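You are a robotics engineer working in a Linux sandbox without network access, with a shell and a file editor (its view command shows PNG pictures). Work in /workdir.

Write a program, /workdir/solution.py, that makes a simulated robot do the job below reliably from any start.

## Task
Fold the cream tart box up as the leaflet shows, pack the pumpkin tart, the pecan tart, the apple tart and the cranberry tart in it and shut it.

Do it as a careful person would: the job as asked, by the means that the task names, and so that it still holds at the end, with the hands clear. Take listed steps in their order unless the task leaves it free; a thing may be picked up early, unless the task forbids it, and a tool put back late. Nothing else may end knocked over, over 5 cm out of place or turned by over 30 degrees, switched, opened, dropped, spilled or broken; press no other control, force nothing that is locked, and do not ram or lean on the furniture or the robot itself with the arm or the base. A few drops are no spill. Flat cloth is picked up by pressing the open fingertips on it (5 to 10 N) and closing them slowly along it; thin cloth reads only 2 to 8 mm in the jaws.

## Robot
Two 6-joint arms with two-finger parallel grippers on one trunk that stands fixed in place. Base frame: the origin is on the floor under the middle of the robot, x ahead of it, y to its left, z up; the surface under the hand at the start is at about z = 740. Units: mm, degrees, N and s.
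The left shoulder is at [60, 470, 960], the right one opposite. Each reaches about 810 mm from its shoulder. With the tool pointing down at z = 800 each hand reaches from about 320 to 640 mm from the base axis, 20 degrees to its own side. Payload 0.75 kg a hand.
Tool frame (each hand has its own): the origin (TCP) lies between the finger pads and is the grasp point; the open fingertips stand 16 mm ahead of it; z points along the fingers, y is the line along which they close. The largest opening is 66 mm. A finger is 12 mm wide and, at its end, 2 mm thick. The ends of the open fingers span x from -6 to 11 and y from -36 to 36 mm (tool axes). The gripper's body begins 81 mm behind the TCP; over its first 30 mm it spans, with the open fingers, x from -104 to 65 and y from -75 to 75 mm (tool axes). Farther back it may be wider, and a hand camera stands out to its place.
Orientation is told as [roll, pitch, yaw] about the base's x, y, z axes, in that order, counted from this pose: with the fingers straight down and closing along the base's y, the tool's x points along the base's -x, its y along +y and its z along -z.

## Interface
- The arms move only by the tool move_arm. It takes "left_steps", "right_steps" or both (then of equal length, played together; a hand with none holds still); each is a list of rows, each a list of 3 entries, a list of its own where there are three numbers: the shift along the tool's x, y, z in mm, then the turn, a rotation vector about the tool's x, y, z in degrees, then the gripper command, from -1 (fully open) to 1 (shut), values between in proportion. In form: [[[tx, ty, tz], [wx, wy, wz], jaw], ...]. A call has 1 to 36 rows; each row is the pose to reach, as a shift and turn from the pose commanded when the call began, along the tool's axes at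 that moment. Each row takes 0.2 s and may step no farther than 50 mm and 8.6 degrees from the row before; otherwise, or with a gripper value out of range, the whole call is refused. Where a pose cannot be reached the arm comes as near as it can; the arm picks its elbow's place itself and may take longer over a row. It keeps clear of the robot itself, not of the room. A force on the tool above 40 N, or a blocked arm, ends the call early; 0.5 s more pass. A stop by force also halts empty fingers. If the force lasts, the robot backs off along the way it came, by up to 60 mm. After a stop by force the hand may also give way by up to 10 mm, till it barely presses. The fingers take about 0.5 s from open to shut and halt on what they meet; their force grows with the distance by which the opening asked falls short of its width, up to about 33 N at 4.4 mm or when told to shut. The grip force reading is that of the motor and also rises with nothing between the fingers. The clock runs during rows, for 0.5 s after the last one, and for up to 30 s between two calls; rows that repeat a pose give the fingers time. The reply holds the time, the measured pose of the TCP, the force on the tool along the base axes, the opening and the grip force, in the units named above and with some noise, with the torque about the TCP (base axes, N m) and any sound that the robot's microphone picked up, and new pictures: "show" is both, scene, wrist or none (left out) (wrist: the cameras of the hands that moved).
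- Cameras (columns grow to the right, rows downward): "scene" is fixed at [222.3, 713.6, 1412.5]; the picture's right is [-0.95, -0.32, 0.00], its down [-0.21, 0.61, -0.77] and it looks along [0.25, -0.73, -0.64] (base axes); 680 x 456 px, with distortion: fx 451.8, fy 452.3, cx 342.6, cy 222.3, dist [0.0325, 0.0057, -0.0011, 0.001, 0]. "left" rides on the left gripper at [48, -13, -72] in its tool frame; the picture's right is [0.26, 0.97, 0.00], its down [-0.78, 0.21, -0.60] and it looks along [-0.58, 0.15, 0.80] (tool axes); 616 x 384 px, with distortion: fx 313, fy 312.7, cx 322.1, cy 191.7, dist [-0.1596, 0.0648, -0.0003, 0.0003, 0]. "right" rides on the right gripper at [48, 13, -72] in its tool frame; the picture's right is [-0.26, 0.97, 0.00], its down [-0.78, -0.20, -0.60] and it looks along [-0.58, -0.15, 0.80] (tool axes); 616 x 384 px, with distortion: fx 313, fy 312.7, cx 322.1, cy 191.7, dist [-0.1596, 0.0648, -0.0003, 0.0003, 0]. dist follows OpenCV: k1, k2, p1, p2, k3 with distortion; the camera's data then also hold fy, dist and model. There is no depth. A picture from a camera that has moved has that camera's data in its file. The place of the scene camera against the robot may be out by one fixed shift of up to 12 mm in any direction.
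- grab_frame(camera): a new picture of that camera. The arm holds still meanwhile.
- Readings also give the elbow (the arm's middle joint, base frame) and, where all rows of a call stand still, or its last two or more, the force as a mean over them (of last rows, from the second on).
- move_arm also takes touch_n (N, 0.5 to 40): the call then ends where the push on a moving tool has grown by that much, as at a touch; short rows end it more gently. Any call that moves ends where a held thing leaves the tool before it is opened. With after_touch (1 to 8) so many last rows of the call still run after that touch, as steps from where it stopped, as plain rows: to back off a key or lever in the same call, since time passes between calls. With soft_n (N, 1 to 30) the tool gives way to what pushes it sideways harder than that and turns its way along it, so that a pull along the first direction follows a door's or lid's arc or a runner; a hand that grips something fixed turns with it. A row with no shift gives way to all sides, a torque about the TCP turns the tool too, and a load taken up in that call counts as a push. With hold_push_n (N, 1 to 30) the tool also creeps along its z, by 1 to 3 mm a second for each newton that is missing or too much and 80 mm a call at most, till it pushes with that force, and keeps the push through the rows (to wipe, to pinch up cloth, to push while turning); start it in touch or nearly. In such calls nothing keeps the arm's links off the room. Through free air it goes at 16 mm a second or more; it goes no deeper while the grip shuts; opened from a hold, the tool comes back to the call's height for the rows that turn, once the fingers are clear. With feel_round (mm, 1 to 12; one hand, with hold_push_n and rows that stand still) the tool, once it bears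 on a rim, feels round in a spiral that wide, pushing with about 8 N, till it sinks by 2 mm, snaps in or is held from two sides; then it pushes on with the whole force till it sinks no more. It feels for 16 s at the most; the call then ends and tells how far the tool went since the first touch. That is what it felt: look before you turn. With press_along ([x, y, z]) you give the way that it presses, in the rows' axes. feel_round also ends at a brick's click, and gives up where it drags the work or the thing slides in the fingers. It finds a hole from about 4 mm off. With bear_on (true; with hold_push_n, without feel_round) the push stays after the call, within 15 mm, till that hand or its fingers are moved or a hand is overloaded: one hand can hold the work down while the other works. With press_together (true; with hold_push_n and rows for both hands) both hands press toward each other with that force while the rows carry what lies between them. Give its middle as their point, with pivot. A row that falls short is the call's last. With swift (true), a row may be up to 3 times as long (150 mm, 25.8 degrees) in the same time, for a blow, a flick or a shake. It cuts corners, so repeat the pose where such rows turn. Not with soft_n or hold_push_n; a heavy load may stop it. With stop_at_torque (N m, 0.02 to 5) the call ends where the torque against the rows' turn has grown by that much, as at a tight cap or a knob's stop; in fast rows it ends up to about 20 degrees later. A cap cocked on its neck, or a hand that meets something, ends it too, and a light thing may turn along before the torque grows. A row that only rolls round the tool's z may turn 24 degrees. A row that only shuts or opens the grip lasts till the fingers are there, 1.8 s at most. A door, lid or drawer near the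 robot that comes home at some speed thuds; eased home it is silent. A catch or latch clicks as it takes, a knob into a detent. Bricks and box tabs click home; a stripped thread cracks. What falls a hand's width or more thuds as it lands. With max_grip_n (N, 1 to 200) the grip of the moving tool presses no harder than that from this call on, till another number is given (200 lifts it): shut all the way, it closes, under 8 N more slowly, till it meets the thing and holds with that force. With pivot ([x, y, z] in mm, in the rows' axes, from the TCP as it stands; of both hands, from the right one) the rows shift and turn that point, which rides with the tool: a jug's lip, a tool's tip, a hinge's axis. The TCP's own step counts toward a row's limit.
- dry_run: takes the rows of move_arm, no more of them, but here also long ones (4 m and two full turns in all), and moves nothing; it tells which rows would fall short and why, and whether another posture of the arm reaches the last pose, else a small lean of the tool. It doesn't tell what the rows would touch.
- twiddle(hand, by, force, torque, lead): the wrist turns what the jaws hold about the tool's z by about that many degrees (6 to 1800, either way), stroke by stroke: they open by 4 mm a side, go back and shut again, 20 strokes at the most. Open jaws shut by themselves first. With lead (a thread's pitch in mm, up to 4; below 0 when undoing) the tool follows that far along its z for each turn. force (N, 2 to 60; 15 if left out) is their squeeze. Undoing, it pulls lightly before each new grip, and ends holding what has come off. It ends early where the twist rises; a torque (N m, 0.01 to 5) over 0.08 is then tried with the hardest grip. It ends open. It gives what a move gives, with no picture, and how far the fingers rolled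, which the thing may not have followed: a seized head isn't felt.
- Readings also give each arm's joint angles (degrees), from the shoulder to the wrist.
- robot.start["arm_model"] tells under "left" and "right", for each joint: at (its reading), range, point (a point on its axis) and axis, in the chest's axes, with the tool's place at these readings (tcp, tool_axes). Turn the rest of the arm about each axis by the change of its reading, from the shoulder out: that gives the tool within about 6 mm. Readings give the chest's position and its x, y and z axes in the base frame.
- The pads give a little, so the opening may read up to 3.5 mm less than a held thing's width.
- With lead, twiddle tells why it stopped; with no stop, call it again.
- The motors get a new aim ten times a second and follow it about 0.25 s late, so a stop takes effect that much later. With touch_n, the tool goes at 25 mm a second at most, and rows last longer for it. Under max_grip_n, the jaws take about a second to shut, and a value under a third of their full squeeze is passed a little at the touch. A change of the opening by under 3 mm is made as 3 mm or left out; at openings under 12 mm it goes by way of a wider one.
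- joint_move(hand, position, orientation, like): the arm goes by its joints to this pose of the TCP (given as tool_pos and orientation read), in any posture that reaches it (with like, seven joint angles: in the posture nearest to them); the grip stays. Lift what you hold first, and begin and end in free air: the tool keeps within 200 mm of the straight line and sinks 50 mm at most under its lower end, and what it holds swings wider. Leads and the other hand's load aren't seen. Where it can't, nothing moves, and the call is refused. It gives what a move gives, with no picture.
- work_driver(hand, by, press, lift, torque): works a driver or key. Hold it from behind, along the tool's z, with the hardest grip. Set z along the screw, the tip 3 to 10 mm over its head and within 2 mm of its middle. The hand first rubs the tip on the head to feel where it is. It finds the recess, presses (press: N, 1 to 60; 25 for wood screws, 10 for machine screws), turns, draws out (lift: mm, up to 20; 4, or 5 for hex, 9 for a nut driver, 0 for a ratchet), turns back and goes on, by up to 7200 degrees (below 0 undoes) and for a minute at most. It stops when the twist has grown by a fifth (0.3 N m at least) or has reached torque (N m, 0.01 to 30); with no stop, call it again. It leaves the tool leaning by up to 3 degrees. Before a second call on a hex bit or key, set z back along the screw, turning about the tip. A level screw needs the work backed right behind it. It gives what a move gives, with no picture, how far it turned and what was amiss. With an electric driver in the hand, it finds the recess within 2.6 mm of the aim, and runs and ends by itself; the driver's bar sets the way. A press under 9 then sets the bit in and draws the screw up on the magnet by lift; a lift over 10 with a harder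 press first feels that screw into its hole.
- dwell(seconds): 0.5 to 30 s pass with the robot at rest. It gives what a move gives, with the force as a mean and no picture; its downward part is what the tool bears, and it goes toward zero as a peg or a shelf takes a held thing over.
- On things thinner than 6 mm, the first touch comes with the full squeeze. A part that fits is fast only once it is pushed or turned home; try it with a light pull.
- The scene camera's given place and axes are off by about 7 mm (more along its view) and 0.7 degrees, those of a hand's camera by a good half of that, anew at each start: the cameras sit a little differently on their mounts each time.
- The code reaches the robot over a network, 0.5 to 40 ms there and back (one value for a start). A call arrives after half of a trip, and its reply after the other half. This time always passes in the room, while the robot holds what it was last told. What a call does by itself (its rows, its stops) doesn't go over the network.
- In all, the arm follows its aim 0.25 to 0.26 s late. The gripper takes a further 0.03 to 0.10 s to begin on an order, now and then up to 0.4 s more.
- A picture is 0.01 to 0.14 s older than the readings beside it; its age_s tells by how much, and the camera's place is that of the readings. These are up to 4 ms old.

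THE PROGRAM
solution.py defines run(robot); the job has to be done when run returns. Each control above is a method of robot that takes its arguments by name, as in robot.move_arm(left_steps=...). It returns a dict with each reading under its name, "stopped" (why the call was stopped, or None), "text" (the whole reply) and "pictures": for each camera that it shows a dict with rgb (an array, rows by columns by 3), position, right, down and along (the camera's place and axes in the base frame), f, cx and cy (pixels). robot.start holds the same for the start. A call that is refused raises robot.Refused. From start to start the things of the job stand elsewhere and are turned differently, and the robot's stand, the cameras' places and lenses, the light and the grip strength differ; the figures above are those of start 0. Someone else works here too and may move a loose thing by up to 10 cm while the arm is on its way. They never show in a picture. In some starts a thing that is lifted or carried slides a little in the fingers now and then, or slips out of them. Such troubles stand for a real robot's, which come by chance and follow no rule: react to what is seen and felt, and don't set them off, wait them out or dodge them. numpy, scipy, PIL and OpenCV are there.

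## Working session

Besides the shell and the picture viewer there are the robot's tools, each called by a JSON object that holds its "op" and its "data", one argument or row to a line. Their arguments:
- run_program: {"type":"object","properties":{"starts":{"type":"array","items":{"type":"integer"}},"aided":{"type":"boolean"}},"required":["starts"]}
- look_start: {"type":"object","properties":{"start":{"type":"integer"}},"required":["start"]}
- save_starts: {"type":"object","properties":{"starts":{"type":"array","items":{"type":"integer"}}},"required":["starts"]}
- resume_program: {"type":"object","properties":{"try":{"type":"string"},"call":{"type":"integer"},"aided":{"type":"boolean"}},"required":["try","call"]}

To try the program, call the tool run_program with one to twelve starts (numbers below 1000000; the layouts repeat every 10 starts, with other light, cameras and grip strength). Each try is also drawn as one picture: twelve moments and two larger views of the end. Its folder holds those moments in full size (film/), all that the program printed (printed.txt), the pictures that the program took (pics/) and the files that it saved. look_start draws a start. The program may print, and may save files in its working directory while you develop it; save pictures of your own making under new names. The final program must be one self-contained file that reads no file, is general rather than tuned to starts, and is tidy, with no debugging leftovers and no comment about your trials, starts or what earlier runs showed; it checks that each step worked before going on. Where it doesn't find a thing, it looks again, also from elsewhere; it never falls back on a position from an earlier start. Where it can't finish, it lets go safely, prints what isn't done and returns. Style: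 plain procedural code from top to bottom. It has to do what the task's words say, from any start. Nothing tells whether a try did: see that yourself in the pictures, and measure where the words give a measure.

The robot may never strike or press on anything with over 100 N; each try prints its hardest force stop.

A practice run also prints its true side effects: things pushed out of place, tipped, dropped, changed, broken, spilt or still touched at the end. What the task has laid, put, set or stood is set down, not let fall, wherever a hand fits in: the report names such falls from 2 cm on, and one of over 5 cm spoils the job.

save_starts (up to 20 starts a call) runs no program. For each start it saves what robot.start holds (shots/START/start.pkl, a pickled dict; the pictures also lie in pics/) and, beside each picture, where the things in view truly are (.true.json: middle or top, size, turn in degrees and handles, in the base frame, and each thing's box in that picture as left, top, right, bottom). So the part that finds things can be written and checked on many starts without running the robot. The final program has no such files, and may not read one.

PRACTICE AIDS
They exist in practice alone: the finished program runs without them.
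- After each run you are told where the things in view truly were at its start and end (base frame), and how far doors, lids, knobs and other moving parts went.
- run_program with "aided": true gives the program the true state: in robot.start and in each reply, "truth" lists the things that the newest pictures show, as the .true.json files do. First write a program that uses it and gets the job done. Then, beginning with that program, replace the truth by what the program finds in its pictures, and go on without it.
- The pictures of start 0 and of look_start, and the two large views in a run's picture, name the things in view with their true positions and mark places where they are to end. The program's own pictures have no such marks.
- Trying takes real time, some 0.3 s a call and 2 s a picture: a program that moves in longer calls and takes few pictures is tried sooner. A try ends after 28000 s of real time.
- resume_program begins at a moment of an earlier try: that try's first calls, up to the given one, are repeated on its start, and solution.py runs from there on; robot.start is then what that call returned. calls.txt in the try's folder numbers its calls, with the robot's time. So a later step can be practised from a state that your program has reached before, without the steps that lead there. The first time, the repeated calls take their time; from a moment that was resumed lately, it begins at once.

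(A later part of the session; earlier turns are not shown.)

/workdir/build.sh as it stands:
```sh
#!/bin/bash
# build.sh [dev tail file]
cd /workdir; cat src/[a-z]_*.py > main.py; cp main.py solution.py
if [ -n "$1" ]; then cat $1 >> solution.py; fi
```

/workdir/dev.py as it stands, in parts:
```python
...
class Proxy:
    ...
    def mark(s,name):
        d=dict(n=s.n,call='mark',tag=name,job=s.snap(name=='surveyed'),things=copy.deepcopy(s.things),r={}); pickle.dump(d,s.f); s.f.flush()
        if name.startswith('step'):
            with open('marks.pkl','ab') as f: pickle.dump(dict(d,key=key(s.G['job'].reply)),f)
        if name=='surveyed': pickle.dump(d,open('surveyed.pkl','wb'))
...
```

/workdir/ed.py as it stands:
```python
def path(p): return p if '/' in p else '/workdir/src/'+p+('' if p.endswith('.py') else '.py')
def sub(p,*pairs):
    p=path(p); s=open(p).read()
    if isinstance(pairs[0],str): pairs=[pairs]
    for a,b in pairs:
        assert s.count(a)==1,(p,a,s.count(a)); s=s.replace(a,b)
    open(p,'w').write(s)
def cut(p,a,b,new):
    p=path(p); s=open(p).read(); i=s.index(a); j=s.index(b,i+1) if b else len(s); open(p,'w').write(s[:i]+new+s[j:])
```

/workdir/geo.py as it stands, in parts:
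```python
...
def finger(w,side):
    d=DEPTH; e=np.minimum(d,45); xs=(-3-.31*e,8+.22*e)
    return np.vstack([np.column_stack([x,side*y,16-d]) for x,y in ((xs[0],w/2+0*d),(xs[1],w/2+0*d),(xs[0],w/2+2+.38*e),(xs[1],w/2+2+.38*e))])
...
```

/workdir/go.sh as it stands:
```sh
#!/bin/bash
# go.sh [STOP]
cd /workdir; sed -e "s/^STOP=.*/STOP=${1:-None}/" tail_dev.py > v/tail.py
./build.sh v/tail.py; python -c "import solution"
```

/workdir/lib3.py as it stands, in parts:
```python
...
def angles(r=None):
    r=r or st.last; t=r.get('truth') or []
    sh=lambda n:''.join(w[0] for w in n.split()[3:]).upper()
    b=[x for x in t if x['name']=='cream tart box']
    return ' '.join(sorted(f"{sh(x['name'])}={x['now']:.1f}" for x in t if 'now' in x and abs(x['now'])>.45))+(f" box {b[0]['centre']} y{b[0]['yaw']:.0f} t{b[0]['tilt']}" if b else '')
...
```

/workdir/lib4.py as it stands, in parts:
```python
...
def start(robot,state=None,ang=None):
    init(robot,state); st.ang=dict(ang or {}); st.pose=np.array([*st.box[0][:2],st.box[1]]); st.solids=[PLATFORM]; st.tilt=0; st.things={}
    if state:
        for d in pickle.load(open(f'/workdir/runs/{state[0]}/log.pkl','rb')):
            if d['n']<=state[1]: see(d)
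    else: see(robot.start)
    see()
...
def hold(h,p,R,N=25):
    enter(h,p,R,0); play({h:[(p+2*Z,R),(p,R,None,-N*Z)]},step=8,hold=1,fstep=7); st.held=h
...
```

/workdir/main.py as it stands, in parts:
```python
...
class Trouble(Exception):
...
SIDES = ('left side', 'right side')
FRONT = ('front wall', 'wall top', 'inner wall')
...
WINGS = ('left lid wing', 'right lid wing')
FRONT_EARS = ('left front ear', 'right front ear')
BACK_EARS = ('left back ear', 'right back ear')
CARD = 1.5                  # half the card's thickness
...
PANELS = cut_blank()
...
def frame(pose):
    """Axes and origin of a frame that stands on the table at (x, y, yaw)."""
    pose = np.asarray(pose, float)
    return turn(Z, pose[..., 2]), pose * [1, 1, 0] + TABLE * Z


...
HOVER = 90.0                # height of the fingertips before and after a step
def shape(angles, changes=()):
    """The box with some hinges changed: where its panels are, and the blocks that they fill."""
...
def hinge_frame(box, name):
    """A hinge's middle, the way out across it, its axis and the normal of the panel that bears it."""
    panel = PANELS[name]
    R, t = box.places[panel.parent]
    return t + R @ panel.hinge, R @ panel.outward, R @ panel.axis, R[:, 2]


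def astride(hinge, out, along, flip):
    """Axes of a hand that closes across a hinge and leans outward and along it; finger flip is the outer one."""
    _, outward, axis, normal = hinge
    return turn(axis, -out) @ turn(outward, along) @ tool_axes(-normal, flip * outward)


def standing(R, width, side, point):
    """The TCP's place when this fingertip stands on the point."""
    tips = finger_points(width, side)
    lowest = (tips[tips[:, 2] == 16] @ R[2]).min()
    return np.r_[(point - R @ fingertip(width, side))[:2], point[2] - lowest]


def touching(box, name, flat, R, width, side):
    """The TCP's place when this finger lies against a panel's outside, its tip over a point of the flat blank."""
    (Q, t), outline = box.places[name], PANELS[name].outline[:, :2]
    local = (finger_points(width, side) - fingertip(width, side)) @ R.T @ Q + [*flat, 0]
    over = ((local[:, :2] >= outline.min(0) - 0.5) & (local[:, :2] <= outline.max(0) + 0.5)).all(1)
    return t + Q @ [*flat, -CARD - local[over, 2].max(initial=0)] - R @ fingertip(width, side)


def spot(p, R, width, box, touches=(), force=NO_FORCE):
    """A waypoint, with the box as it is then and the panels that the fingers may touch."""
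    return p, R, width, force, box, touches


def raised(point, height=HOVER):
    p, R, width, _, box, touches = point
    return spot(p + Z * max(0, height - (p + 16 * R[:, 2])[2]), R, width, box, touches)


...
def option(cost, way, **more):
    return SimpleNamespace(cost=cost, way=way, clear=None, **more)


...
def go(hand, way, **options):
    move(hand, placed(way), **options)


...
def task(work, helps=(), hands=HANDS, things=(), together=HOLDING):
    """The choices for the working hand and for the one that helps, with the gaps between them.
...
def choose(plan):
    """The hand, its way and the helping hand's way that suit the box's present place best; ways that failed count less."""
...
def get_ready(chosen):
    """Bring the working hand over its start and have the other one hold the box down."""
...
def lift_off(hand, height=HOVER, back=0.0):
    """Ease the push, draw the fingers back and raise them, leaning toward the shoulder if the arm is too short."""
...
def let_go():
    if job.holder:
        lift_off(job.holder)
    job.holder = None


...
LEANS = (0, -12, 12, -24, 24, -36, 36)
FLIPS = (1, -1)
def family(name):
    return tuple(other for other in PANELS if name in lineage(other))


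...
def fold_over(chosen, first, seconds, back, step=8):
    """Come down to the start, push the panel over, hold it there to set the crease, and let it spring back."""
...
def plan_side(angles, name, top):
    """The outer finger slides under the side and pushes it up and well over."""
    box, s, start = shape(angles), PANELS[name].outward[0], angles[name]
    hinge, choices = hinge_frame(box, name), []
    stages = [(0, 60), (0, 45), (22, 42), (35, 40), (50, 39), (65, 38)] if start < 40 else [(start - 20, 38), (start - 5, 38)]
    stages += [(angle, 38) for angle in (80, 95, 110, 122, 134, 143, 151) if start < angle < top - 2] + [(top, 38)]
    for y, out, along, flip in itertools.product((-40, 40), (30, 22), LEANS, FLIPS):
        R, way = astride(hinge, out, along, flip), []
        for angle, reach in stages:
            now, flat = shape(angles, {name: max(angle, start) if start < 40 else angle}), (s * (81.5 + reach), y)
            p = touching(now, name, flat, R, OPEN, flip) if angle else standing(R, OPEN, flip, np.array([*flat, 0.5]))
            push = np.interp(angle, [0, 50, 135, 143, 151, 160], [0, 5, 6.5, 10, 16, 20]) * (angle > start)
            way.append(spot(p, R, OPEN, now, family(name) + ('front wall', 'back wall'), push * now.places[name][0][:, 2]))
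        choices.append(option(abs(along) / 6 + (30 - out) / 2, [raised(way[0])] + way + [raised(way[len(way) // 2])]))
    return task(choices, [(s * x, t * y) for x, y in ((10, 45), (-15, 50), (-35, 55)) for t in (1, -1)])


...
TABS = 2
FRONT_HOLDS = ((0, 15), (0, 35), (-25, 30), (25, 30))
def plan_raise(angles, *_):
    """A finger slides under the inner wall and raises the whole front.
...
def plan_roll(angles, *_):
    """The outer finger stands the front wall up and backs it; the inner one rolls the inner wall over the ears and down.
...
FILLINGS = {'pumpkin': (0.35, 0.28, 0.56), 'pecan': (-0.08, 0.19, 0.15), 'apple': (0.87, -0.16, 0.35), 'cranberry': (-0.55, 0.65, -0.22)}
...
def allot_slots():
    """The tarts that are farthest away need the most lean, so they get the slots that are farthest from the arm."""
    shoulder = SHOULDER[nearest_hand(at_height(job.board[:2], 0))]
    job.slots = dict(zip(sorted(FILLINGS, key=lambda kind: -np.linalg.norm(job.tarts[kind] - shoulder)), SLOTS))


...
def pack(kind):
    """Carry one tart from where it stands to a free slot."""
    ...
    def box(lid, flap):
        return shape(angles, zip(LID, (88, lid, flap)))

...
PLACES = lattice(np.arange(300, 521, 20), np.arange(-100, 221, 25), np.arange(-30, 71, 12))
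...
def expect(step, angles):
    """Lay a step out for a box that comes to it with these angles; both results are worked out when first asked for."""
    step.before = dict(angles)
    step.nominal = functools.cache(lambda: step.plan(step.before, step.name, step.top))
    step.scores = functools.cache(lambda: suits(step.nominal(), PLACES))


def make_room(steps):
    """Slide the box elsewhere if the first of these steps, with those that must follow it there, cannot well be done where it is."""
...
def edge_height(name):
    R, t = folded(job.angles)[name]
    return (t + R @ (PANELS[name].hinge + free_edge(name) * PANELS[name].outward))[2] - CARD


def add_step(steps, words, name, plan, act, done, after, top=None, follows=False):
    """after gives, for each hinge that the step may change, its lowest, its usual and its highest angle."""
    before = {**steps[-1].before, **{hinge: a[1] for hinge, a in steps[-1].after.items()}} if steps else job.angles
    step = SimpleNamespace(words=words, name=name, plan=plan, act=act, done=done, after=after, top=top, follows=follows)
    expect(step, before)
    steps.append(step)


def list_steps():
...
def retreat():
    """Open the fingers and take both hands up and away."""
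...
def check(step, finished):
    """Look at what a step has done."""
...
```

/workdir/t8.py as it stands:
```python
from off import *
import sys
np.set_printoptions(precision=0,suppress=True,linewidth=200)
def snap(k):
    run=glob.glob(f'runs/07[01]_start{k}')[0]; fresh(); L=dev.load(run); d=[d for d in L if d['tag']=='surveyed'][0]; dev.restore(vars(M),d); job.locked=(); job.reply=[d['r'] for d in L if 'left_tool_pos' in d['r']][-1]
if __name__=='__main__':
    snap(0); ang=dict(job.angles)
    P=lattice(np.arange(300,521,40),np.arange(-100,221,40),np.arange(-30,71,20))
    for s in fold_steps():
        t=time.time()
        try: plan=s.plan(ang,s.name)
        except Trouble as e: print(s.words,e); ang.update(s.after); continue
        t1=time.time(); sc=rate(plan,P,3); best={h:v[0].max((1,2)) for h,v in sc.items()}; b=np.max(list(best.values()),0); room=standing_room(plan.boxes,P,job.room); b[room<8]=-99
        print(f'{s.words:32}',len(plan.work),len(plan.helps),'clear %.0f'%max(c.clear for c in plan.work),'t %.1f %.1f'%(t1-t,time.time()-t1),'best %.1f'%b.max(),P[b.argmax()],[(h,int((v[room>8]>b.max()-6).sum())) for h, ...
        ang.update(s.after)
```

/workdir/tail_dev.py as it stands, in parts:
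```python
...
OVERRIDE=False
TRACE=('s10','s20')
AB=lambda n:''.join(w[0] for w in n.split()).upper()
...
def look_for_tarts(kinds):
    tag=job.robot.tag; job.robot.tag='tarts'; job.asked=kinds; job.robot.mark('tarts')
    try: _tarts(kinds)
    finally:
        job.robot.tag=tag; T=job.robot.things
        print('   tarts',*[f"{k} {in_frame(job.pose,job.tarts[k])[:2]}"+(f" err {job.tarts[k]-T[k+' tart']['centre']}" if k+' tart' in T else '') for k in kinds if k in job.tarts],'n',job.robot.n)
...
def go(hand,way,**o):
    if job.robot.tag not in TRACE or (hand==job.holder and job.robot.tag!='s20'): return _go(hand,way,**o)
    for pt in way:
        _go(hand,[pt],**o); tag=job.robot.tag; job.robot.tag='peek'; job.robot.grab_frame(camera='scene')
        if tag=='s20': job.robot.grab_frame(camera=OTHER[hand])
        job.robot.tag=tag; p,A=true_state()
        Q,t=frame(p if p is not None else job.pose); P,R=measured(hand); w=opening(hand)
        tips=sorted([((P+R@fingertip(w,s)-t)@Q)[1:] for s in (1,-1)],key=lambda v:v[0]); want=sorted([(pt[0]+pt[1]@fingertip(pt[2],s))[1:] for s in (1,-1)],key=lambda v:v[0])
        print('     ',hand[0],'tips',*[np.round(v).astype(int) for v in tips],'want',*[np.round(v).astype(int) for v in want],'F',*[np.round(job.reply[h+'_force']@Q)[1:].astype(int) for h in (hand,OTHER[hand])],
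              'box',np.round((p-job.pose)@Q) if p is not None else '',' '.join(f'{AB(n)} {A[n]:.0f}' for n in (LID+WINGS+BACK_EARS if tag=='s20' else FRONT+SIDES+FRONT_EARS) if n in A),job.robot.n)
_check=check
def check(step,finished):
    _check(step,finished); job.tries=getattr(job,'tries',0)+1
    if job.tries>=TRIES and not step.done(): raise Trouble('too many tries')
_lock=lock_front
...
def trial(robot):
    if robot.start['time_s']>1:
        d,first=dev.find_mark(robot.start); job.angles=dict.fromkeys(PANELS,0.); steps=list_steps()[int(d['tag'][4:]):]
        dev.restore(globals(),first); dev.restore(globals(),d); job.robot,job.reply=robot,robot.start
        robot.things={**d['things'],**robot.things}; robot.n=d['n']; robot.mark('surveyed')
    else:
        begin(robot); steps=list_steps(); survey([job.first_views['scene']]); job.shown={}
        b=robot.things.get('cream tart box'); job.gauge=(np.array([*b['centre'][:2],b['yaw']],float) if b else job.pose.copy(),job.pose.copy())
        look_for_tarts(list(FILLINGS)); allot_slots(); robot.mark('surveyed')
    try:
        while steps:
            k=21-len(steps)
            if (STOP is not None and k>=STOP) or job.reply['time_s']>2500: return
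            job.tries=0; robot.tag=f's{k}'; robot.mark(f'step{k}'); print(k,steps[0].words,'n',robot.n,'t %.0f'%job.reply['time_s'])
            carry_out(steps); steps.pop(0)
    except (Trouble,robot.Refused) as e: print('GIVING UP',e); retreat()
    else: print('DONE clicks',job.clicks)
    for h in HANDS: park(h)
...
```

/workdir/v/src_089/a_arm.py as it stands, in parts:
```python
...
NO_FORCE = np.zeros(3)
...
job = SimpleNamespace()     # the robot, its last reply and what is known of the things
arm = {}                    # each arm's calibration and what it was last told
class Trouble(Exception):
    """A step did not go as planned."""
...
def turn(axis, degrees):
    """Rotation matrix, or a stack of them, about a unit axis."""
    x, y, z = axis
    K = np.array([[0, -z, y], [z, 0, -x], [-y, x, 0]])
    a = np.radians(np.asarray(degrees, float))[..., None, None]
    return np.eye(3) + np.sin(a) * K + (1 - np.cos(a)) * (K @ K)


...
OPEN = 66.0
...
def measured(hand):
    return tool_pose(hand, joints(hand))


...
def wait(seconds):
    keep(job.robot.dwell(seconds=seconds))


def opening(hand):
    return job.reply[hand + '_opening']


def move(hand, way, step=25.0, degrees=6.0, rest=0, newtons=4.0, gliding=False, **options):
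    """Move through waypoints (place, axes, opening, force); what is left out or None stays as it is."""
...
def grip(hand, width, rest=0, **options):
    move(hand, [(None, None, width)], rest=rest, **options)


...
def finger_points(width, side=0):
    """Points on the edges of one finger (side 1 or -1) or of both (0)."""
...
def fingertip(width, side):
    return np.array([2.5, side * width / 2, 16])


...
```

```bash
cd /workdir; cat > v/e1.py <<'E'
import sys; sys.path.insert(0,'/workdir')
from ed import sub,cut
sub('f_steps','''def plan_ear(''','''def stand_side(chosen):
    fold_over(chosen, 3, 1, 2)
    lift_off(chosen.hand)


def plan_ear(''')
sub('f_steps','''    for out, along, flip in itertools.product((30, 22), LEANS[:5], FLIPS):
        R, way = astride(hinge, out, along, flip), []
        for bends, reach, inward, down, width in stages:''','''    start = np.array([angles[name] for name in FRONT])
    if start.sum() > 50:        # the inner wall stands already
        stages = [((0, min(start[1], 45), start[2]), 13, 0, 0, 60), (tuple(start), 13, 0, 0, 60)] + stages[10:]
    for out, along, flip in itertools.product((30, 22), LEANS[:5], FLIPS):
        R, way = astride(hinge, out, along, flip), []
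        for bends, reach, inward, down, width in stages:''')
sub('f_steps','choices.append(option(abs(along) / 6 + (30 - out) / 2, [raised(way[0])] + way + [raised(way[-1], 130)]))',
 'choices.append(option(abs(along) / 6 + (30 - out) / 2, [raised(way[0], HOVER + 40 * (start.sum() > 50))] + way + [raised(way[-1], 130)]))')
cut('f_steps','def plan_roll(','LID_HOLDS =','''def plan_roll(angles, *_):
    """The outer finger stands the front wall up and backs it; the inner one rolls the inner wall over the ears and down.

    That finger first presses the narrow wall top down. Then it slides toward the free edge, so that its drag keeps that strip over.
    """
    hinge, choices = hinge_frame(shape(angles), 'front wall'), []
    middle, outward = hinge[:2]
    walls = [*np.linspace(min(angles['front wall'], 50), 89, 4), 89]
    # the bend above the wall, lean, the fingertip's distance from the inner wall's hinge, push inward and down
    stages = [(112, 26, 22, 2, 7), (120, 21, 29, 1, 5), (133, 15, 32, -1, 5), (147, 8, 34, -1, 5), (163, 2, 36, -1, 4)]
    for along, flip in itertools.product(LEANS, FLIPS):
        way = []
        for wall, out, width, inward in zip(walls, (14, 22, 33, 44, 44), [OPEN] * 4 + [48], (0, 2.5, 4, 4.5, 4.5)):
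            R, now = astride(hinge, out, along, flip), shape(angles, {'front wall': wall})
            way.append(spot(touching(now, 'front wall', (0, -122), R, width, flip), R, width, now, FRONT + FRONT_EARS, -inward * outward))
        way.insert(0, spot(way[0][0] + 12 * outward, *way[0][1:3], *way[0][4:]))
        for height, down in ((45, 0), (36, 15)):
            p = touching(now, 'front wall', (0, -81.5 - height), R, 23, flip)
            way.append(spot(p, R, 23, now, FRONT + FRONT_EARS, -4.5 * outward - down * Z))
        for bent, out, reach, inward, down in stages:
            top, flat = min(bent - 22, 95), (0, -138.7 - reach)
            R, now = astride(hinge, out, along, flip), shape(angles, zip(FRONT, (88, top, bent - top)))
            Q, t = now.places['inner wall']
            width = np.clip(((middle - t - Q @ [*flat, -CARD]) @ outward + 3.5) / abs(R[:, 1] @ outward), 12, OPEN)
            way.append(spot(touching(now, 'inner wall', flat, R, width, -flip), R, width, now, FRONT + FRONT_EARS, -inward * outward - down * Z))
        p = way[-1][0]
        rocked = [spot(p + (R - Q) @ fingertip(width, flip), Q, width, now, FRONT + FRONT_EARS) for Q in turn(hinge[2], [-15, 8]) @ R]
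        choices.append(option(abs(along) / 6, [raised(way[0], 130)] + way + rocked + [raised(way[-1])]))
    return task(choices, FRONT_HOLDS)


def lock_front(hand):
    """With the doubled wall in the jaws, rock it about the outer fingertip until the tabs click into the floor."""
    grip(hand, 0, rest=2, max_grip_n=200)
    _, outward, axis, _ = (frame(job.pose)[0] @ v for v in hinge_frame(shape(job.angles), 'front wall'))
    p, R = measured(hand)
    side = np.sign(R[:, 1] @ outward)
    pivot = p + R @ fingertip(opening(hand), side)
    arm[hand].p, arm[hand].R, arm[hand].force = p, R, NO_FORCE
    # each change of the squeeze has the fingers close up anew
    for newtons, out in ((33, 5), (30, 10), (33, 14), (30, 7), (33, 0), (30, -8), (20, 0), (19, 7), (20, 0)):
        Q = turn(axis, -out) @ R
        move(hand, [(pivot - Q @ fingertip(opening(hand), side), Q)], degrees=2, rest=1, max_grip_n=newtons)
        if job.clicks >= TABS:
            break
    move(hand, [(pivot - R @ fingertip(opening(hand), side), R)], degrees=2, max_grip_n=200)
    grip(hand, 35, rest=2)


def roll_front(chosen):
    hand, way = chosen.hand, chosen.way
    get_ready(chosen)
    go(hand, way[1:2], step=15)
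    go(hand, way[2:6], step=6, degrees=3)
    for _ in range(3):
        go(hand, way[6:8], step=6, degrees=3, rest=1)
        go(hand, way[8:9], step=3, newtons=4, rest=3)
        more = 0.0
        for p, R, width, force, *_ in way[9:-3]:
            go(hand, [(p, R, width, force - more * Z)], step=6, degrees=3)
            more = np.clip(more + 0.8 * (measured(hand)[0] - arm[hand].p)[2], 0, 9)
        lock_front(hand)
        if job.clicks >= TABS:
            break
    lift_off(hand, back=40)


''')
sub('f_steps','''    go(hand, way[2:-1], step=12, rest=1)
    wait(6)
    go(hand, way[-3:4:-1], step=14)
''','''    for first in (2, 6):        # the crease sets better the second time
        go(hand, way[first:-1], step=12, rest=1)
        wait(3)
        go(hand, way[-3:4:-1], step=14, rest=2)
''')
sub('h_shut','''    wall, half_shut = standing(R, 0, 0, np.array([0, -77.5, 54.5])), box(59, flap)
    way = [spot(wall + by, R, 0, half_shut, FRONT, -press * Z)
           for by, press in (([0, -30, 50], 0), (12 * Z, 0), (0, 28), ([0, -6, 10], 0), ([0, -40, 20], 0), ([0, -40, 75], 0))]''',
'''    finger = finger_points(0, flip)
    flank = min(finger[finger[:, 2] == 4] @ R.T, key=lambda point: point[2])
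    way = [spot([0, -73.8, 54.5] - flank + by, R, 0, box(59, flap), FRONT, -press * Z)
           for by, press in (([0, -40, 55], 0), (12 * Z, 0), (0, 27), ([0, -6, 12], 0), ([0, -55, 25], 0), ([0, -55, 80], 0))]''')
sub('h_shut','"""The fingers press the front wall to the table; then they take','"""A finger\'s flank presses the front wall to the table; then the fingers take')
cut('j_steps','def add_step(','def retreat(','''def list_steps():
    steps = []

    def make(words, name, plan, act, done, after, top=None, follows=False, needs=()):
        """after gives, for each hinge that the step may change, its lowest, its usual and its highest angle.

        A step that follows is done without moving the box; needs are steps that are made up for first if they do not hold.
        """
        step = SimpleNamespace(words=words, name=name, plan=plan, act=act, done=done, after=after, top=top, follows=follows,
                               needs=needs, tried=[])
        expect(step, {**steps[-1].before, **{hinge: a[1] for hinge, a in steps[-1].after.items()}} if steps else job.angles)
        return step

    def lifting(name, after):
        return make(f'lift the {name}', name, plan_pick, pick, lambda: edge_height(name) > 5, after)

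    def folding(name, plan, act, least, after, top=None, needs=()):
        return make(f'fold the {name}', name, plan, act, lambda: job.angles[name] >= least, after, top, needs=needs)

    for side in SIDES:
        steps.append(lifting(side, {side: (0, 18, 45)}))
        steps.append(folding(side, plan_side, fold_side, 85, {**dict.fromkeys(family(side), (-55, -38, 10)), side: (0, 93, 120)}, 163))
    for ear in FRONT_EARS + BACK_EARS:
        steps.append(folding(ear, plan_ear, fold_ear, 82 + 2 * (ear in BACK_EARS), {ear: (-55, 89, 120), PANELS[ear].parent: (60, 83, 105)}, 156))
    back_ears = steps[-2:]
    # a side that leans out lifts its ear into the way of the wall top
    upright = [folding(side, plan_side, stand_side, 86, {side: (70, 90, 100)}, 100) for side in SIDES]
    steps.append(lifting('inner wall', {'front wall': (0, 0, 18), 'wall top': (0, 8, 20), 'inner wall': (0, 4, 40)}))
    steps.append(make('fold the front wall', 'front wall', plan_raise, raise_front,
                      lambda: job.angles['front wall'] > 15 and job.angles['wall top'] + job.angles['inner wall'] > 55,
                      {'front wall': (0, 30, 80), 'wall top': (0, 56, 90), 'inner wall': (0, 20, 130),
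                       **dict.fromkeys(SIDES, (72, 87, 96)), **dict.fromkeys(FRONT_EARS, (70, 85, 98))}, needs=upright))
    steps.append(make('roll the inner wall in and lock it', 'inner wall', plan_roll, roll_front, lambda: bool(job.locked),
                      {'front wall': (20, 90, 96), 'wall top': (0, 86, 90), 'inner wall': (20, 93, 185), **dict.fromkeys(SIDES, (75, 90, 96)),
                       **dict.fromkeys(FRONT_EARS, (80, 90, 100)), **dict.fromkeys(BACK_EARS, (70, 89, 100))}, needs=upright))
    steps.append(lifting('lid flap', {'lid flap': (0, 19, 45)}))
    lid = {'back wall': (0, 42, 66), 'lid': (-6, 14, 36), 'lid flap': (-30, 15, 36)}
    steps.append(folding('back wall', plan_lift, lift_lid, 20, {**lid, **dict.fromkeys(BACK_EARS, (70, 89, 100))}, needs=back_ears))
    for wing in WINGS:
        steps.append(folding(wing, plan_wing, clamp_fold, 87, {**lid, 'lid flap': (-40, 0, 30), wing: (0, 93, 120)}, 168))
    steps.append(folding('lid flap', plan_flap, clamp_fold, 58, {**lid, 'back wall': (0, 17, 60), 'lid flap': (-30, 75, 100)}, 138))
    for k, kind in enumerate(FILLINGS):
        steps.append(make(f'pack the {kind} tart', kind, plan_put, pack, functools.partial(is_packed, kind), {}, follows=k > 0))
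    steps.append(make('shut the lid', 'lid', plan_shut, shut, lambda: job.angles['back wall'] + job.angles['lid'] > 174,
                      {'back wall': (10, 88, 93), 'lid': (10, 92, 98), 'lid flap': (60, 86, 100)}, follows=True))
    return steps


''')
sub('j_steps','job.locked = tuple(step.after)','job.locked = FRONT + SIDES + FRONT_EARS')
cut('j_steps','def carry_out(',None,'''def attempt(steps):
    """Try the first of these steps once and look at what has come of it."""
    step, finished = steps[0], False
    job.tried = step.tried
    try:
        if not step.follows:
            make_room(steps)
        if step.act is pack:
            pack(step.name)
        else:
            chosen = choose(step.plan(job.angles, step.name, step.top))
            step.tried.append((chosen.hand, chosen.way[1][1]))
            step.act(chosen)
        let_go()
        finished = True
    except (Trouble, job.robot.Refused) as trouble:
        print(f'Trying to {step.words}: {trouble}.')
        retreat()
    check(step, finished)
    if step.top and finished and job.angles[step.name] > 50:
        step.top = min(step.top + 1.2 * (step.after[step.name][1] - job.angles[step.name]), 170)


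def carry_out(steps):
    """Do the first of these steps, and again if the pictures show that it has not held."""
    step, job.doubted = steps[0], np.zeros(3)
    for _ in range(6):
        if step.done():
            return
        for need in step.needs:
            if not need.done():
                attempt([need] + steps)
        attempt(steps)
    if not step.done():
        raise Trouble(f'could not {step.words}')
''')
E
python v/e1.py; ./build.sh; grep -n "job.tried" src/*.py; cat t16.py; sed -n '/^def move/,/^def grip/p' src/a_arm.py
```

```text
src/e_plan.py:188:        for R in (R for by, R in job.tried if by == hand):
src/f_steps.py:37:    squeeze, inward = ((9, 4), (12, 4), (15, 7))[len(job.tried) % 3]
src/j_steps.py:93:    job.tried = step.tried
from t8 import *
snap(0); steps=list_steps()
for k in map(int,sys.argv[1:]):
    s=steps[k]; t=time.time(); p=s.nominal(); sc=s.scores(); print(s.words,len(p.work),len(p.helps),'clear',max(c.clear for c in p.work),'best',sc.max(),PLACES[sc.argmax()],'n within 6:',(sc>sc.max()-6).sum(),'t %.1f'%(time.time()-t))
    c=min(p.work,key=lambda c:c.cost)
    if k in (9,10):
        for P,R,w,f,box,_ in c.way: print('   ',[(P+R@fingertip(w,s))[1:] for s in (1,-1)],round(w),f[1:])
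def move(hand, way, step=25.0, degrees=6.0, rest=0, newtons=4.0, gliding=False, **options):
    """Move through waypoints (place, axes, opening, force); what is left out or None stays as it is."""
    a, rows = arm[hand], []
    last = (a.p, a.R, a.width, a.force)
    for point in way:
        point = [old if new is None else np.asarray(new, float) for new, old in zip((*point, None, None, None), last)]
        twist = spin_of(last[1].T @ point[1])
        count = max(1, int(np.ceil(max(np.linalg.norm(point[0] - last[0]) / step, np.linalg.norm(twist) / degrees,
                                       np.linalg.norm(point[3] - last[3]) / newtons) - 1e-6)))
        for t in np.arange(1, count + 1) / count:
            p, _, width, force = (old + t * (new - old) for new, old in zip(point, last))
            rows.append((p, last[1] @ spin(twist * t), float(width), force))
        last = point
    rows += rows[-1:] * rest
    states, q, slide = [], a.q, a.slide
    wound = q + COMPLIANCE * push_torque(hand, q, a.force)
    for p, R, width, force in rows:
        before, (q, room) = q, nearest_joints(hand, p, R, q)
        if (room < -3 and abs(q[4]) > 12) or np.abs(q - before).max() > 60:
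            raise Trouble(f'the {hand} arm does not reach')
        push = push_torque(hand, q, force)
        slide = np.clip(slide + (q + COMPLIANCE * push - wound) / 0.12, -1, 1)
        slide = np.where((np.abs(push) > 1.5) & (force[2] < -10) & (not gliding), np.sign(push), slide)
        wound = q + COMPLIANCE * push
        states.append(dict(p=p, R=R, width=width, force=force, q=q, slide=slide, sent=motor_pose(hand, q, slide, force)))
    play(hand, states, **options)


def play(hand, states, **options):
    """Send the motors through these states, with rows in between where a step would be too long."""
    a = arm[hand]
    while states:
        (p0, R0), rows = a.sent, []
        while len(rows) < min(36, len(states)):
            (p, R), state = states[len(rows) - 1]['sent'] if rows else a.sent, states[len(rows)]
            by, twist = state['sent'][0] - p, spin_of(R.T @ state['sent'][1])
            if np.linalg.norm(by) > 45 or np.linalg.norm(twist) > 8:
                states.insert(len(rows), {**state, 'sent': (p + by / 2, R @ spin(twist / 2))})
            else:
                rows.append([((p + by - p0) @ R0).tolist(), spin_of(R0.T @ state['sent'][1]).tolist(),
                             float(np.clip(1 - 2 * state['width'] / OPEN, -1, 1))])
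        reply, done = keep(job.robot.move_arm(**{hand + '_steps': rows}, **options)), len(rows)
        vars(a).update(states[done - 1])
        if reply['stopped'] or 'out of reach' in reply['text']:
            held = dict(vars(arm[OTHER[hand]]))
            for each in HANDS if reply['stopped'] else [hand]:
                take_up(each)
            if 'held thing left' not in (reply['stopped'] or ''):
                raise Trouble(f'the {hand} arm was stopped: {reply["stopped"]}')
            if held['force'].any():
                play(OTHER[hand], [held])
            done = int(re.search(r'row (\d+)', reply['stopped']).group(1))
        states = states[done:]


def grip(hand, width, rest=0, **options):
```

```bash
cd /workdir; python t16.py 9 10 20 2>&1 | cut -c1-150; cat > v/q.py <<'E'
import sys; sys.path.insert(0,'/workdir')
from t8 import *
snap(0); steps=list_steps()
for s in steps[9].needs:
    t=time.time(); p=s.nominal(); sc=s.scores(); print(s.words,len(p.work),len(p.helps),'clear',max(c.clear for c in p.work),'best',sc.max(),PLACES[sc.argmax()],'n within 6:',(sc>sc.max()-6).sum(),'t %.1f'%(time.time()-t))
    for k in (6,7,8,9,10): o=steps[k].scores(); print('  with',k,((sc>sc.max()-6)&(o>o.max()-4)).sum(),(o>o.max()-4).sum())
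c=min(p.work,key=lambda c:c.cost)
for P,R,w,f,box,_ in c.way: print('   ',[(P+R@fingertip(w,s)) for s in (1,-1)],round(w),f)
A={**steps[10].before,'front wall':26,'wall top':40,'inner wall':18}
p=plan_raise(A); c=min(p.work,key=lambda c:c.cost); print(len(p.work),c.clear)
for P,R,w,f,box,_ in c.way[:6]: print('   ',[(P+R@fingertip(w,s))[1:] for s in (1,-1)],round(w),f[1:])
p=steps[20].nominal(); c=min(p.work,key=lambda c:c.cost); print(len(p.work),c.clear)
for P,R,w,f,box,_ in c.way[:8]: print('   ',[(P+R@fingertip(w,s))[1:] for s in (1,-1)],round(w),f[1:])
E
python v/q.py
```

```text
fold the front wall 20 166 clear 18.0 best 11.621471405029297 [460.  25.  18.] n within 6: 107 t 1.9
    [array([-206.,   82.]), array([-180.,   98.])] 30 [0. 0.]
    [array([-206.,    2.]), array([-180.,   16.])] 30 [0. 0.]
    [array([-181.,    2.]), array([-155.,   16.])] 30 [0. 0.]
    [array([-173.,   20.]), array([-147.,   35.])] 30 [1. 1.]
    [array([-157.,   48.]), array([-131.,   63.])] 30 [2. 1.]
    [array([-133.,   71.]), array([-102.,   89.])] 36 [3. 1.]
    [array([-106.,   85.]), array([-68., 107.])] 44 [3. 0.]
    [array([-79.,  88.]), array([-34., 114.])] 52 [3. 0.]
    [array([-123.,   78.]), array([-71., 108.])] 60 [0. 0.]
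    [array([-151.,   49.]), array([-99.,  79.])] 60 [0. 0.]
    [array([-142.,   32.]), array([-90.,  62.])] 60 [0. 0.]
    [array([-127.,   54.]), array([-75.,  84.])] 60 [1. 1.]
    [array([-103.,   67.]), array([-51.,  97.])] 60 [3. 0.]
    [array([-81.,  70.]), array([-29., 100.])] 60 [ 5. -1.]
    [array([-68.,  67.]), array([-16.,  97.])] 60 [ 8. -4.]
    [array([-63.,  62.]), array([-11.,  92.])] 60 [ 8. -9.]
    [array([-61.,  55.]), array([-9., 85.])] 60 [  6. -13.]
    [array([-77.,  58.]), array([-25.,  88.])] 60 [  1. -13.]
    [array([-92.,  55.]), array([-40.,  85.])] 60 [ -1. -13.]
    [array([-104.,   47.]), array([-52.,  77.])] 60 [ -1. -13.]
    [array([-113.,   38.]), array([-61.,  68.])] 60 [  0. -12.]
    [array([-118.,   25.]), array([-66.,  55.])] 60 [  0. -10.]
    [array([-116.,   41.]), array([-64.,  71.])] 60 [0. 0.]
    [array([-125.,   49.]), array([-73.,  79.])] 60 [0. 0.]
    [array([-125.,  115.]), array([-73., 145.])] 60 [0. 0.]
roll the inner wall in and lock it 12 221 clear 18.0 best 8.848366737365723 [380. -50.  -6.] n within 6: 129 t 1.5
    [array([-134.,  122.]), array([-70., 138.])] 66 [0. 0.]
    [array([-134.,   12.]), array([-70.,  28.])] 66 [0. 0.]
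    [array([-122.,   12.]), array([-58.,  28.])] 66 [-0.  0.]
    [array([-111.,   29.]), array([-50.,  54.])] 66 [ 2. -0.]
    [array([-97.,  39.]), array([-42.,  75.])] 66 [ 4. -0.]
    [array([-84.,  42.]), array([-36.,  88.])] 66 [ 4. -0.]
    [array([-84.,  42.]), array([-49.,  75.])] 48 [ 4. -0.]
    [array([-84.,  46.]), array([-67.,  62.])] 23 [ 4. -0.]
    [array([-84.,  37.]), array([-67.,  53.])] 23 [  4. -15.]
    [array([-85.,  32.]), array([-56.,  47.])] 32 [ 2. -7.]
    [array([-85.,  27.]), array([-51.,  40.])] 37 [ 1. -5.]
    [array([-85.,  23.]), array([-52.,  32.])] 34 [-1. -5.]
    [array([-85.,  21.]), array([-56.,  25.])] 29 [-1. -5.]
    [array([-85.,  18.]), array([-64.,  19.])] 21 [-1. -4.]
    [array([-85.,  18.]), array([-65.,  24.])] 21 [0. 0.]
    [array([-85.,  18.]), array([-64.,  16.])] 21 [0. 0.]
    [array([-85.,  90.]), array([-64.,  90.])] 21 [0. 0.]
shut the lid 28 12 clear 12.672074001704225 best 11.215667885218629 [ 380. -100.   -6.] n within 6: 229 t 1.4
fold the left side 56 326 clear 18.0 best 16.74898934364319 [440. -50.  66.] n within 6: 451 t 3.5
  with 6 72 99
  with 7 115 142
  with 8 14 47
  with 9 40 54
  with 10 26 97
fold the right side 56 326 clear 18.0 best 16.74898934364319 [380. -25.  66.] n within 6: 190 t 2.3
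  with 6 57 99
  with 7 66 142
  with 8 8 47
  with 9 13 54
  with 10 28 97
    [array([100., -40.,  74.]), array([ 43., -40., 106.])] 66 [0. 0. 0.]
    [array([100., -40.,  35.]), array([ 43., -40.,  68.])] 66 [-0.  0.  0.]
    [array([ 91., -40.,  38.]), array([ 34., -40.,  71.])] 66 [-0.  0.  0.]
    [array([ 80., -40.,  39.]), array([ 23., -40.,  72.])] 66 [-6.  0. -1.]
    [array([ 76., -40.,  39.]), array([ 19., -40.,  72.])] 66 [-6.  0. -1.]
    [array([ 80., -40.,  74.]), array([ 23., -40., 106.])] 66 [0. 0. 0.]
20 18.0
    [array([-146.,  115.]), array([-94., 145.])] 60 [0. 0.]
    [array([-146.,   15.]), array([-94.,  45.])] 60 [0. 0.]
    [array([-133.,   42.]), array([-81.,  72.])] 60 [0. 0.]
    [array([-127.,   54.]), array([-75.,  84.])] 60 [1. 1.]
    [array([-103.,   67.]), array([-51.,  97.])] 60 [3. 0.]
    [array([-81.,  70.]), array([-29., 100.])] 60 [ 5. -1.]
28 12.672074001704225
    [array([-101.,  106.]), array([-101.,  106.])] 0 [0. 0.]
    [array([-61.,  63.]), array([-61.,  63.])] 0 [0. 0.]
    [array([-61.,  51.]), array([-61.,  51.])] 0 [ -0. -27.]
    [array([-67.,  63.]), array([-67.,  63.])] 0 [0. 0.]
    [array([-116.,   76.]), array([-116.,   76.])] 0 [0. 0.]
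    [array([-116.,  131.]), array([-116.,  131.])] 0 [0. 0.]
    [array([-77., 121.]), array([-18., 133.])] 60 [0. 0.]
    [array([-86.,  92.]), array([-35., 103.])] 52 [0. 0.]
```

```bash
cd /workdir; cat > v/e1.py <<'E'
import sys; sys.path.insert(0,'/workdir')
from ed import sub,cut
sub('f_steps','''    for y, out, along, flip in itertools.product((-40, 40), (30, 22), LEANS, FLIPS):''',
'''    outs = (30, 22) if top > 120 else (8, 14)
    for y, out, along, flip in itertools.product((-40, 40), outs, LEANS, FLIPS):''')
sub('f_steps','''        choices.append(option(abs(along) / 6 + (30 - out) / 2, [raised(way[0])] + way + [raised(way[len(way) // 2])]))''',
'''        choices.append(option(abs(along) / 6 + abs(outs[0] - out) / 2, [raised(way[0])] + way + [raised(way[len(way) // 2])]))''')
sub('f_steps','stages = [((0, min(start[1], 45), start[2]), 13','stages = [(tuple(start * [0.4, 0.8, 1]), 13')
sub('j_steps','''    steps.append(lifting('inner wall',''','''    steps += upright
    steps.append(lifting('inner wall',''')
sub('j_steps','''**dict.fromkeys(FRONT_EARS, (70, 85, 98))}, needs=upright))''','''**dict.fromkeys(FRONT_EARS, (70, 85, 98))}))''')
sub('j_steps','''upright = [folding(side, plan_side, stand_side, 86, {side: (70, 90, 100)}, 100) for side in SIDES]
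    steps += upright
''','''for side in SIDES:
        steps.append(make(f'stand the {side} upright', side, plan_side, stand_side, lambda side=side: job.angles[side] > 85, {side: (70, 90, 100)}, 100))
    upright = steps[-2:]
''')
sub('/workdir/tail_dev.py',("TRACE=('s10','s20')","TRACE=('s12',)"),("k=21-len(steps)","k=23-len(steps)"),
 ("(hand==job.holder and job.robot.tag!='s20')","(hand==job.holder and job.robot.tag!='s22') or sys._getframe(1).f_code.co_name not in ('roll_front','shut')"),
 ("if tag=='s20': job","if tag=='s22': job"),("if tag=='s20' else","if tag=='s22' else"),
 ("job.tries=getattr(job,'tries',0)+1\n","job.tries=len(step.tried) if step.act is not pack else 0\n"),
 ("        look_for_tarts(list(FILLINGS)); allot_slots(); robot.mark('surveyed')\n","""        look_for_tarts(list(FILLINGS)); allot_slots(); robot.mark('surveyed')
        job.variant=int(abs(robot.start['left_tool_pos'][0])*10)%2; print('variant',job.variant)
        if job.variant==0:
            for s in steps[8:10]: s.done=lambda: not steps[0].tried or steps[0].act is not roll_front or min(job.angles[n] for n in SIDES)>85; s.scores=lambda:np.zeros(len(PLACES))
"""))
E
python v/e1.py; ./go.sh; sed -i 's/steps\[9\].needs/steps[8:10]/; s/(6,7,8,9,10)/(6,7,10,11,12)/; s/steps\[10\].before/steps[12].before/; s/steps\[20\]/steps[22]/' v/q.py; python v/q.py | head -20
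```

```text
stand the left side upright 56 326 clear 18.0 best 13.199999988079071 [420. -50.  66.] n within 6: 411 t 3.3
  with 6 93 99
  with 7 135 142
  with 10 64 81
  with 11 81 82
  with 12 37 97
stand the right side upright 56 322 clear 18.0 best 13.199999988079071 [380.   0. -30.] n within 6: 315 t 2.3
  with 6 87 99
  with 7 130 142
  with 10 41 81
  with 11 61 82
  with 12 37 97
    [array([104., -40.,  85.]), array([ 38., -40.,  95.])] 66 [0. 0. 0.]
    [array([104., -40.,  33.]), array([ 38., -40.,  42.])] 66 [-0.  0.  0.]
    [array([ 92., -40.,  38.]), array([ 26., -40.,  47.])] 66 [-0.  0.  0.]
    [array([ 80., -40.,  39.]), array([ 14., -40.,  49.])] 66 [-6.  0. -1.]
    [array([ 76., -40.,  39.]), array([ 11., -40.,  48.])] 66 [-6.  0. -1.]
    [array([ 80., -40.,  85.]), array([ 14., -40.,  95.])] 66 [0. 0. 0.]
20 18.0
    [array([-144.,  115.]), array([-92., 145.])] 60 [0. 0.]
```

{"op": "run_program", "data": {
  "starts": [60,61,62,63,64,65,66,67,68,69,78,73],
  "aided": true
}}

```text
start 60: the program ran to its end; ended at 1883 s after 1197 calls; force stops 1, the hardest at 40 N; side effects: none; picture: runs/090_start60/film.png
truly, at the start (base frame, mm): cream tart box middle [425.0, 19.0, 741.0], turned 13.0 degrees; pumpkin tart middle [360.0, -273.0, 762.0], turned -77.0 degrees; cream tart box inside top [424.0, 21.0, 743.0], turned 13.0 degrees; pecan tart middle [379.0, -357.0, 762.0], turned -37.0 degrees; apple tart middle [454.0, -252.0, 762.0], turned 3.0 degrees; cranberry tart middle [472.0, -336.0, 762.0], turned 43.0 degrees; cream tart box left side middle [321.0, -5.0, 741.0], turned to 0.0 degrees (shut 90.0, open 0.0); cream tart box left back ear middle [296.0, 99.0, 741.0], turned to 0.0 degrees (shut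 90.0, open 0.0); cream tart box left front ear middle [345.0, -110.0, 741.0], turned to -0.0 degrees (shut 90.0, open 0.0); serving board middle [416.0, -304.0, 746.0], turned -77.0 degrees; cream tart box back wall middle [400.0, 124.0, 741.0], turned to -0.0 degrees (shut 90.0, open 0.0); cream tart box front wall middle [449.0, -85.0, 741.0], turned to -0.0 degrees (shut 90.0, open 0.0); cream tart box wall top middle [456.0, -113.0, 741.0], turned to -0.0 degrees (shut 90.0, open 0.0); cream tart box left lid wing middle [282.0, 204.0, 741.0], turned to 0.0 degrees (shut 90.0, open 0.0); cream tart box inner wall middle [463.0, -141.0, 741.0], turned to -0.0 degrees (shut 90.0, open 0.0); cream tart box right side middle [529.0, 44.0, 741.0], turned to -0.0 degrees (shut 90.0, open 0.0)
truly, at the end (base frame, mm): cream tart box middle [395.0, -74.0, 741.0], turned 1.0 degrees; pumpkin tart middle [416.0, -101.0, 753.0], turned -68.0 degrees; cream tart box inside top [394.0, -72.0, 743.0], turned 1.0 degrees; pecan tart middle [341.0, -107.0, 753.0], turned 8.0 degrees; apple tart middle [416.0, -38.0, 753.0], turned 35.0 degrees; cranberry tart middle [342.0, -48.0, 753.0], turned 48.0 degrees; serving board middle [416.0, -304.0, 746.0], turned -77.0 degrees; cream tart box wall top middle [396.0, -152.0, 792.0], turned to 94.0 degrees (shut 90.0, open 0.0); cream tart box front wall middle [396.0, -156.0, 767.0], turned to 89.5 degrees (shut 90.0, open 0.0); cream tart box inner wall middle [396.0, -149.0, 767.0], turned to 85.2 degrees (shut 90.0, open 0.0); cream tart box lid flap middle [393.0, -13.0, 928.0], turned to 85.7 degrees (shut 90.0, open 0.0); cream tart box left side middle [313.0, -75.0, 767.0], turned to 89.6 degrees (shut 90.0, open 0.0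); cream tart box lid middle [393.0, 24.0, 856.0], turned to 51.0 degrees (shut 90.0, open 0.0); cream tart box left lid wing middle [307.0, 5.0, 856.0], turned to 61.6 degrees (shut 90.0, open 0.0); cream tart box right side middle [475.0, -72.0, 767.0], turned to 91.3 degrees (shut 90.0, open 0.0); cream tart box right lid wing middle [470.0, 5.0, 855.0], turned to 89.5 degrees (shut 90.0, open 0.0)
truly, parts that move: cream tart box left side turns from 90 (shut) to 0 (open) degrees: 0 at the start, 0 to 157.8 on the way, 89.6 at the end; cream tart box left back ear turns from 90 (shut) to 0 (open) degrees: 0 at the start, -68.5 to 167.7 on the way, 98.6 at the end; cream tart box left front ear turns from 90 (shut) to 0 (open) degrees: -0 at the start, -68.6 to 154.2 on the way, 89.6 at the end; cream tart box back wall turns from 90 (shut) to 0 (open) degrees: -0 at the start, -1.3 to 91.1 on the way, 51.1 at the end; cream tart box front wall turns from 90 (shut) to 0 (open) degrees: -0 at the start, -0.1 to 90.5 on the way, 89.5 at the end; cream tart box wall top turns from 90 (shut) to 0 (open) degrees: -0 at the start, -0.3 to 97.6 on the way, 94 at the end; cream tart box left lid wing turns from 90 (shut) to 0 (open) degrees: 0 at the start, 0 to 158.3 on the way, 61.6 at the end; cream tart box inner wall turns from 90 (shut) to 0 (open) degrees: -0 at the start, -0.3 to 112.9 on the way, 85.2 at the end

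start 61: the program ran to its end; ended at 1468 s after 946 calls; force stops 0; side effects: none; picture: runs/090_start61/film.png
truly, at the start (base frame, mm): cream tart box middle [472.0, 46.0, 741.0], turned -2.0 degrees; pumpkin tart middle [427.0, -244.0, 762.0], turned -94.0 degrees; cream tart box inside top [472.0, 47.0, 743.0], turned -2.0 degrees; pecan tart middle [422.0, -330.0, 762.0], turned -54.0 degrees; apple tart middle [523.0, -250.0, 762.0], turned -14.0 degrees; cranberry tart middle [518.0, -336.0, 762.0], turned 26.0 degrees; serving board middle [472.0, -290.0, 746.0], turned -94.0 degrees; cream tart box left side middle [364.0, 50.0, 741.0], turned to -0.0 degrees (shut 90.0, open 0.0); cream tart box left front ear middle [361.0, -58.0, 741.0], turned to -0.0 degrees (shut 90.0, open 0.0); cream tart box left back ear middle [369.0, 156.0, 741.0], turned to 0.0 degrees (shut 90.0, open 0.0); cream tart box front wall middle [467.0, -62.0, 741.0], turned to -0.0 degrees (shut 90.0, open 0.0); cream tart box wall top middle [466.0, -90.0, 741.0], turned to -0.0 degrees (shut 90.0, open 0.0); cream tart box inner wall middle [465.0, -119.0, 741.0], turned to -0.0 degrees (shut 90.0, open 0.0); cream tart box back wall middle [476.0, 153.0, 741.0], turned to -0.0 degrees (shut 90.0, open 0.0); cream tart box left lid wing middle [383.0, 262.0, 741.0], turned to 0.0 degrees (shut 90.0, open 0.0); cream tart box right side middle [579.0, 42.0, 741.0], turned to -0.0 degrees (shut 90.0, open 0.0)
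truly, at the end (base frame, mm): cream tart box middle [380.0, -48.0, 741.0], turned -6.0 degrees; serving board middle [472.0, -290.0, 746.0], turned -94.0 degrees; cream tart box wall top middle [372.0, -127.0, 792.0], turned to 91.2 degrees (shut 90.0, open 0.0); cream tart box front wall middle [372.0, -130.0, 767.0], turned to 89.4 degrees (shut 90.0, open 0.0); cream tart box lid flap middle [373.0, -118.0, 773.0], turned to 87.9 degrees (shut 90.0, open 0.0); cream tart box inner wall middle [373.0, -123.0, 767.0], turned to 88.0 degrees (shut 90.0, open 0.0); cream tart box lid middle [381.0, -41.0, 793.0], turned to 91.7 degrees (shut 90.0, open 0.0); cream tart box left lid wing middle [305.0, -38.0, 774.0], turned to 93.9 degrees (shut 90.0, open 0.0); cream tart box left side middle [299.0, -41.0, 767.0], turned to 89.7 degrees (shut 90.0, open 0.0); cream tart box right side middle [461.0, -56.0, 767.0], turned to 89.5 degrees (shut 90.0, open 0.0); cream tart box left back ear middle [335.0, 34.0, 767.0], turned to 90.1 degrees (shut 90.0, open 0.0); cream tart box back wall middle [388.0, 34.0, 767.0], turned to 87.5 degrees (shut 90.0, open 0.0)
truly, parts that move: cream tart box left side turns from 90 (shut) to 0 (open) degrees: -0 at the start, -0 to 159.3 on the way, 89.7 at the end; cream tart box left front ear turns from 90 (shut) to 0 (open) degrees: -0 at the start, -73.4 to 157.4 on the way, 89.6 at the end; cream tart box left back ear turns from 90 (shut) to 0 (open) degrees: 0 at the start, -73.4 to 160.8 on the way, 90.1 at the end; cream tart box front wall turns from 90 (shut) to 0 (open) degrees: -0 at the start, -0.1 to 91.4 on the way, 89.4 at the end; cream tart box wall top turns from 90 (shut) to 0 (open) degrees: -0 at the start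, -0 to 95.7 on the way, 91.2 at the end; cream tart box inner wall turns from 90 (shut) to 0 (open) degrees: -0 at the start, -0 to 110.1 on the way, 88 at the end; cream tart box back wall turns from 90 (shut) to 0 (open) degrees: -0 at the start, -1.7 to 90.5 on the way, 87.5 at the end; cream tart box left lid wing turns from 90 (shut) to 0 (open) degrees: 0 at the start, 0 to 159.2 on the way, 93.9 at the end

start 62: the program ran to its end; ended at 1438 s after 912 calls; force stops 0; side effects: none; picture: runs/090_start62/film.png
truly, at the start (base frame, mm): cream tart box middle [482.0, 13.0, 741.0], turned 14.0 degrees; pumpkin tart middle [403.0, -270.0, 762.0], turned -68.0 degrees; cream tart box inside top [482.0, 15.0, 743.0], turned 14.0 degrees; pecan tart middle [436.0, -350.0, 762.0], turned -28.0 degrees; apple tart middle [492.0, -234.0, 762.0], turned 12.0 degrees; cranberry tart middle [524.0, -313.0, 762.0], turned 52.0 degrees; serving board middle [464.0, -292.0, 746.0], turned -68.0 degrees; cream tart box left side middle [379.0, -13.0, 741.0], turned to -0.0 degrees (shut 90.0, open 0.0); cream tart box left back ear middle [352.0, 90.0, 741.0], turned to 0.0 degrees (shut 90.0, open 0.0); cream tart box back wall middle [456.0, 117.0, 741.0], turned to -0.0 degrees (shut 90.0, open 0.0); cream tart box left front ear middle [405.0, -118.0, 741.0], turned to -0.0 degrees (shut 90.0, open 0.0); cream tart box left lid wing middle [336.0, 195.0, 741.0], turned to 0.0 degrees (shut 90.0, open 0.0); cream tart box front wall middle [509.0, -91.0, 741.0], turned to -0.0 degrees (shut 90.0, open 0.0); cream tart box lid middle [430.0, 216.0, 741.0], turned to 0.0 degrees (shut 90.0, open 0.0); cream tart box inner wall middle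 [523.0, -146.0, 741.0], turned to -0.0 degrees (shut 90.0, open 0.0); cream tart box wall top middle [516.0, -119.0, 741.0], turned to -0.0 degrees (shut 90.0, open 0.0)
truly, at the end (base frame, mm): serving board middle [464.0, -292.0, 746.0], turned -68.0 degrees; cream tart box wall top middle [369.0, -127.0, 793.0], turned to 90.5 degrees (shut 90.0, open 0.0); cream tart box front wall middle [369.0, -130.0, 767.0], turned to 89.4 degrees (shut 90.0, open 0.0); cream tart box lid flap middle [370.0, -118.0, 772.0], turned to 87.5 degrees (shut 90.0, open 0.0); cream tart box inner wall middle [370.0, -123.0, 767.0], turned to 88.7 degrees (shut 90.0, open 0.0); cream tart box lid middle [377.0, -41.0, 793.0], turned to 92.2 degrees (shut 90.0, open 0.0); cream tart box left lid wing middle [301.0, -38.0, 773.0], turned to 93.5 degrees (shut 90.0, open 0.0); cream tart box left side middle [295.0, -41.0, 767.0], turned to 89.5 degrees (shut 90.0, open 0.0); cream tart box right side middle [458.0, -56.0, 767.0], turned to 89.6 degrees (shut 90.0, open 0.0); cream tart box left back ear middle [330.0, 34.0, 767.0], turned to 89.4 degrees (shut 90.0, open 0.0); cream tart box back wall middle [384.0, 34.0, 767.0], turned to 87.5 degrees (shut 90.0, open 0.0)
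truly, parts that move: cream tart box left side turns from 90 (shut) to 0 (open) degrees: -0 at the start, -0 to 158.7 on the way, 89.5 at the end; cream tart box left back ear turns from 90 (shut) to 0 (open) degrees: 0 at the start, -71.5 to 158 on the way, 89.4 at the end; cream tart box back wall turns from 90 (shut) to 0 (open) degrees: -0 at the start, -0.2 to 90.5 on the way, 87.5 at the end; cream tart box left front ear turns from 90 (shut) to 0 (open) degrees: -0 at the start, -71.5 to 157.3 on the way, 89.6 at the end; cream tart box left lid wing turns from 90 (shut) to 0 (open) degrees: 0 at the start, 0 to 157.5 on the way, 93.5 at the end; cream tart box front wall turns from 90 (shut) to 0 (open) degrees: -0 at the start, -0.3 to 91.5 on the way, 89.4 at the end; cream tart box lid turns from 90 (shut) to 0 (open) degrees: 0 at the start, 0 to 92.9 on the way, 92.2 at the end; cream tart box inner wall turns from 90 (shut) to 0 (open) degrees: -0 at the start, -0 to 109.6 on the way, 88.7 at the end

start 63: the program ran to its end; ended at 1357 s after 888 calls; force stops 1, the hardest at 40 N; side effects: none; picture: runs/090_start63/film.png
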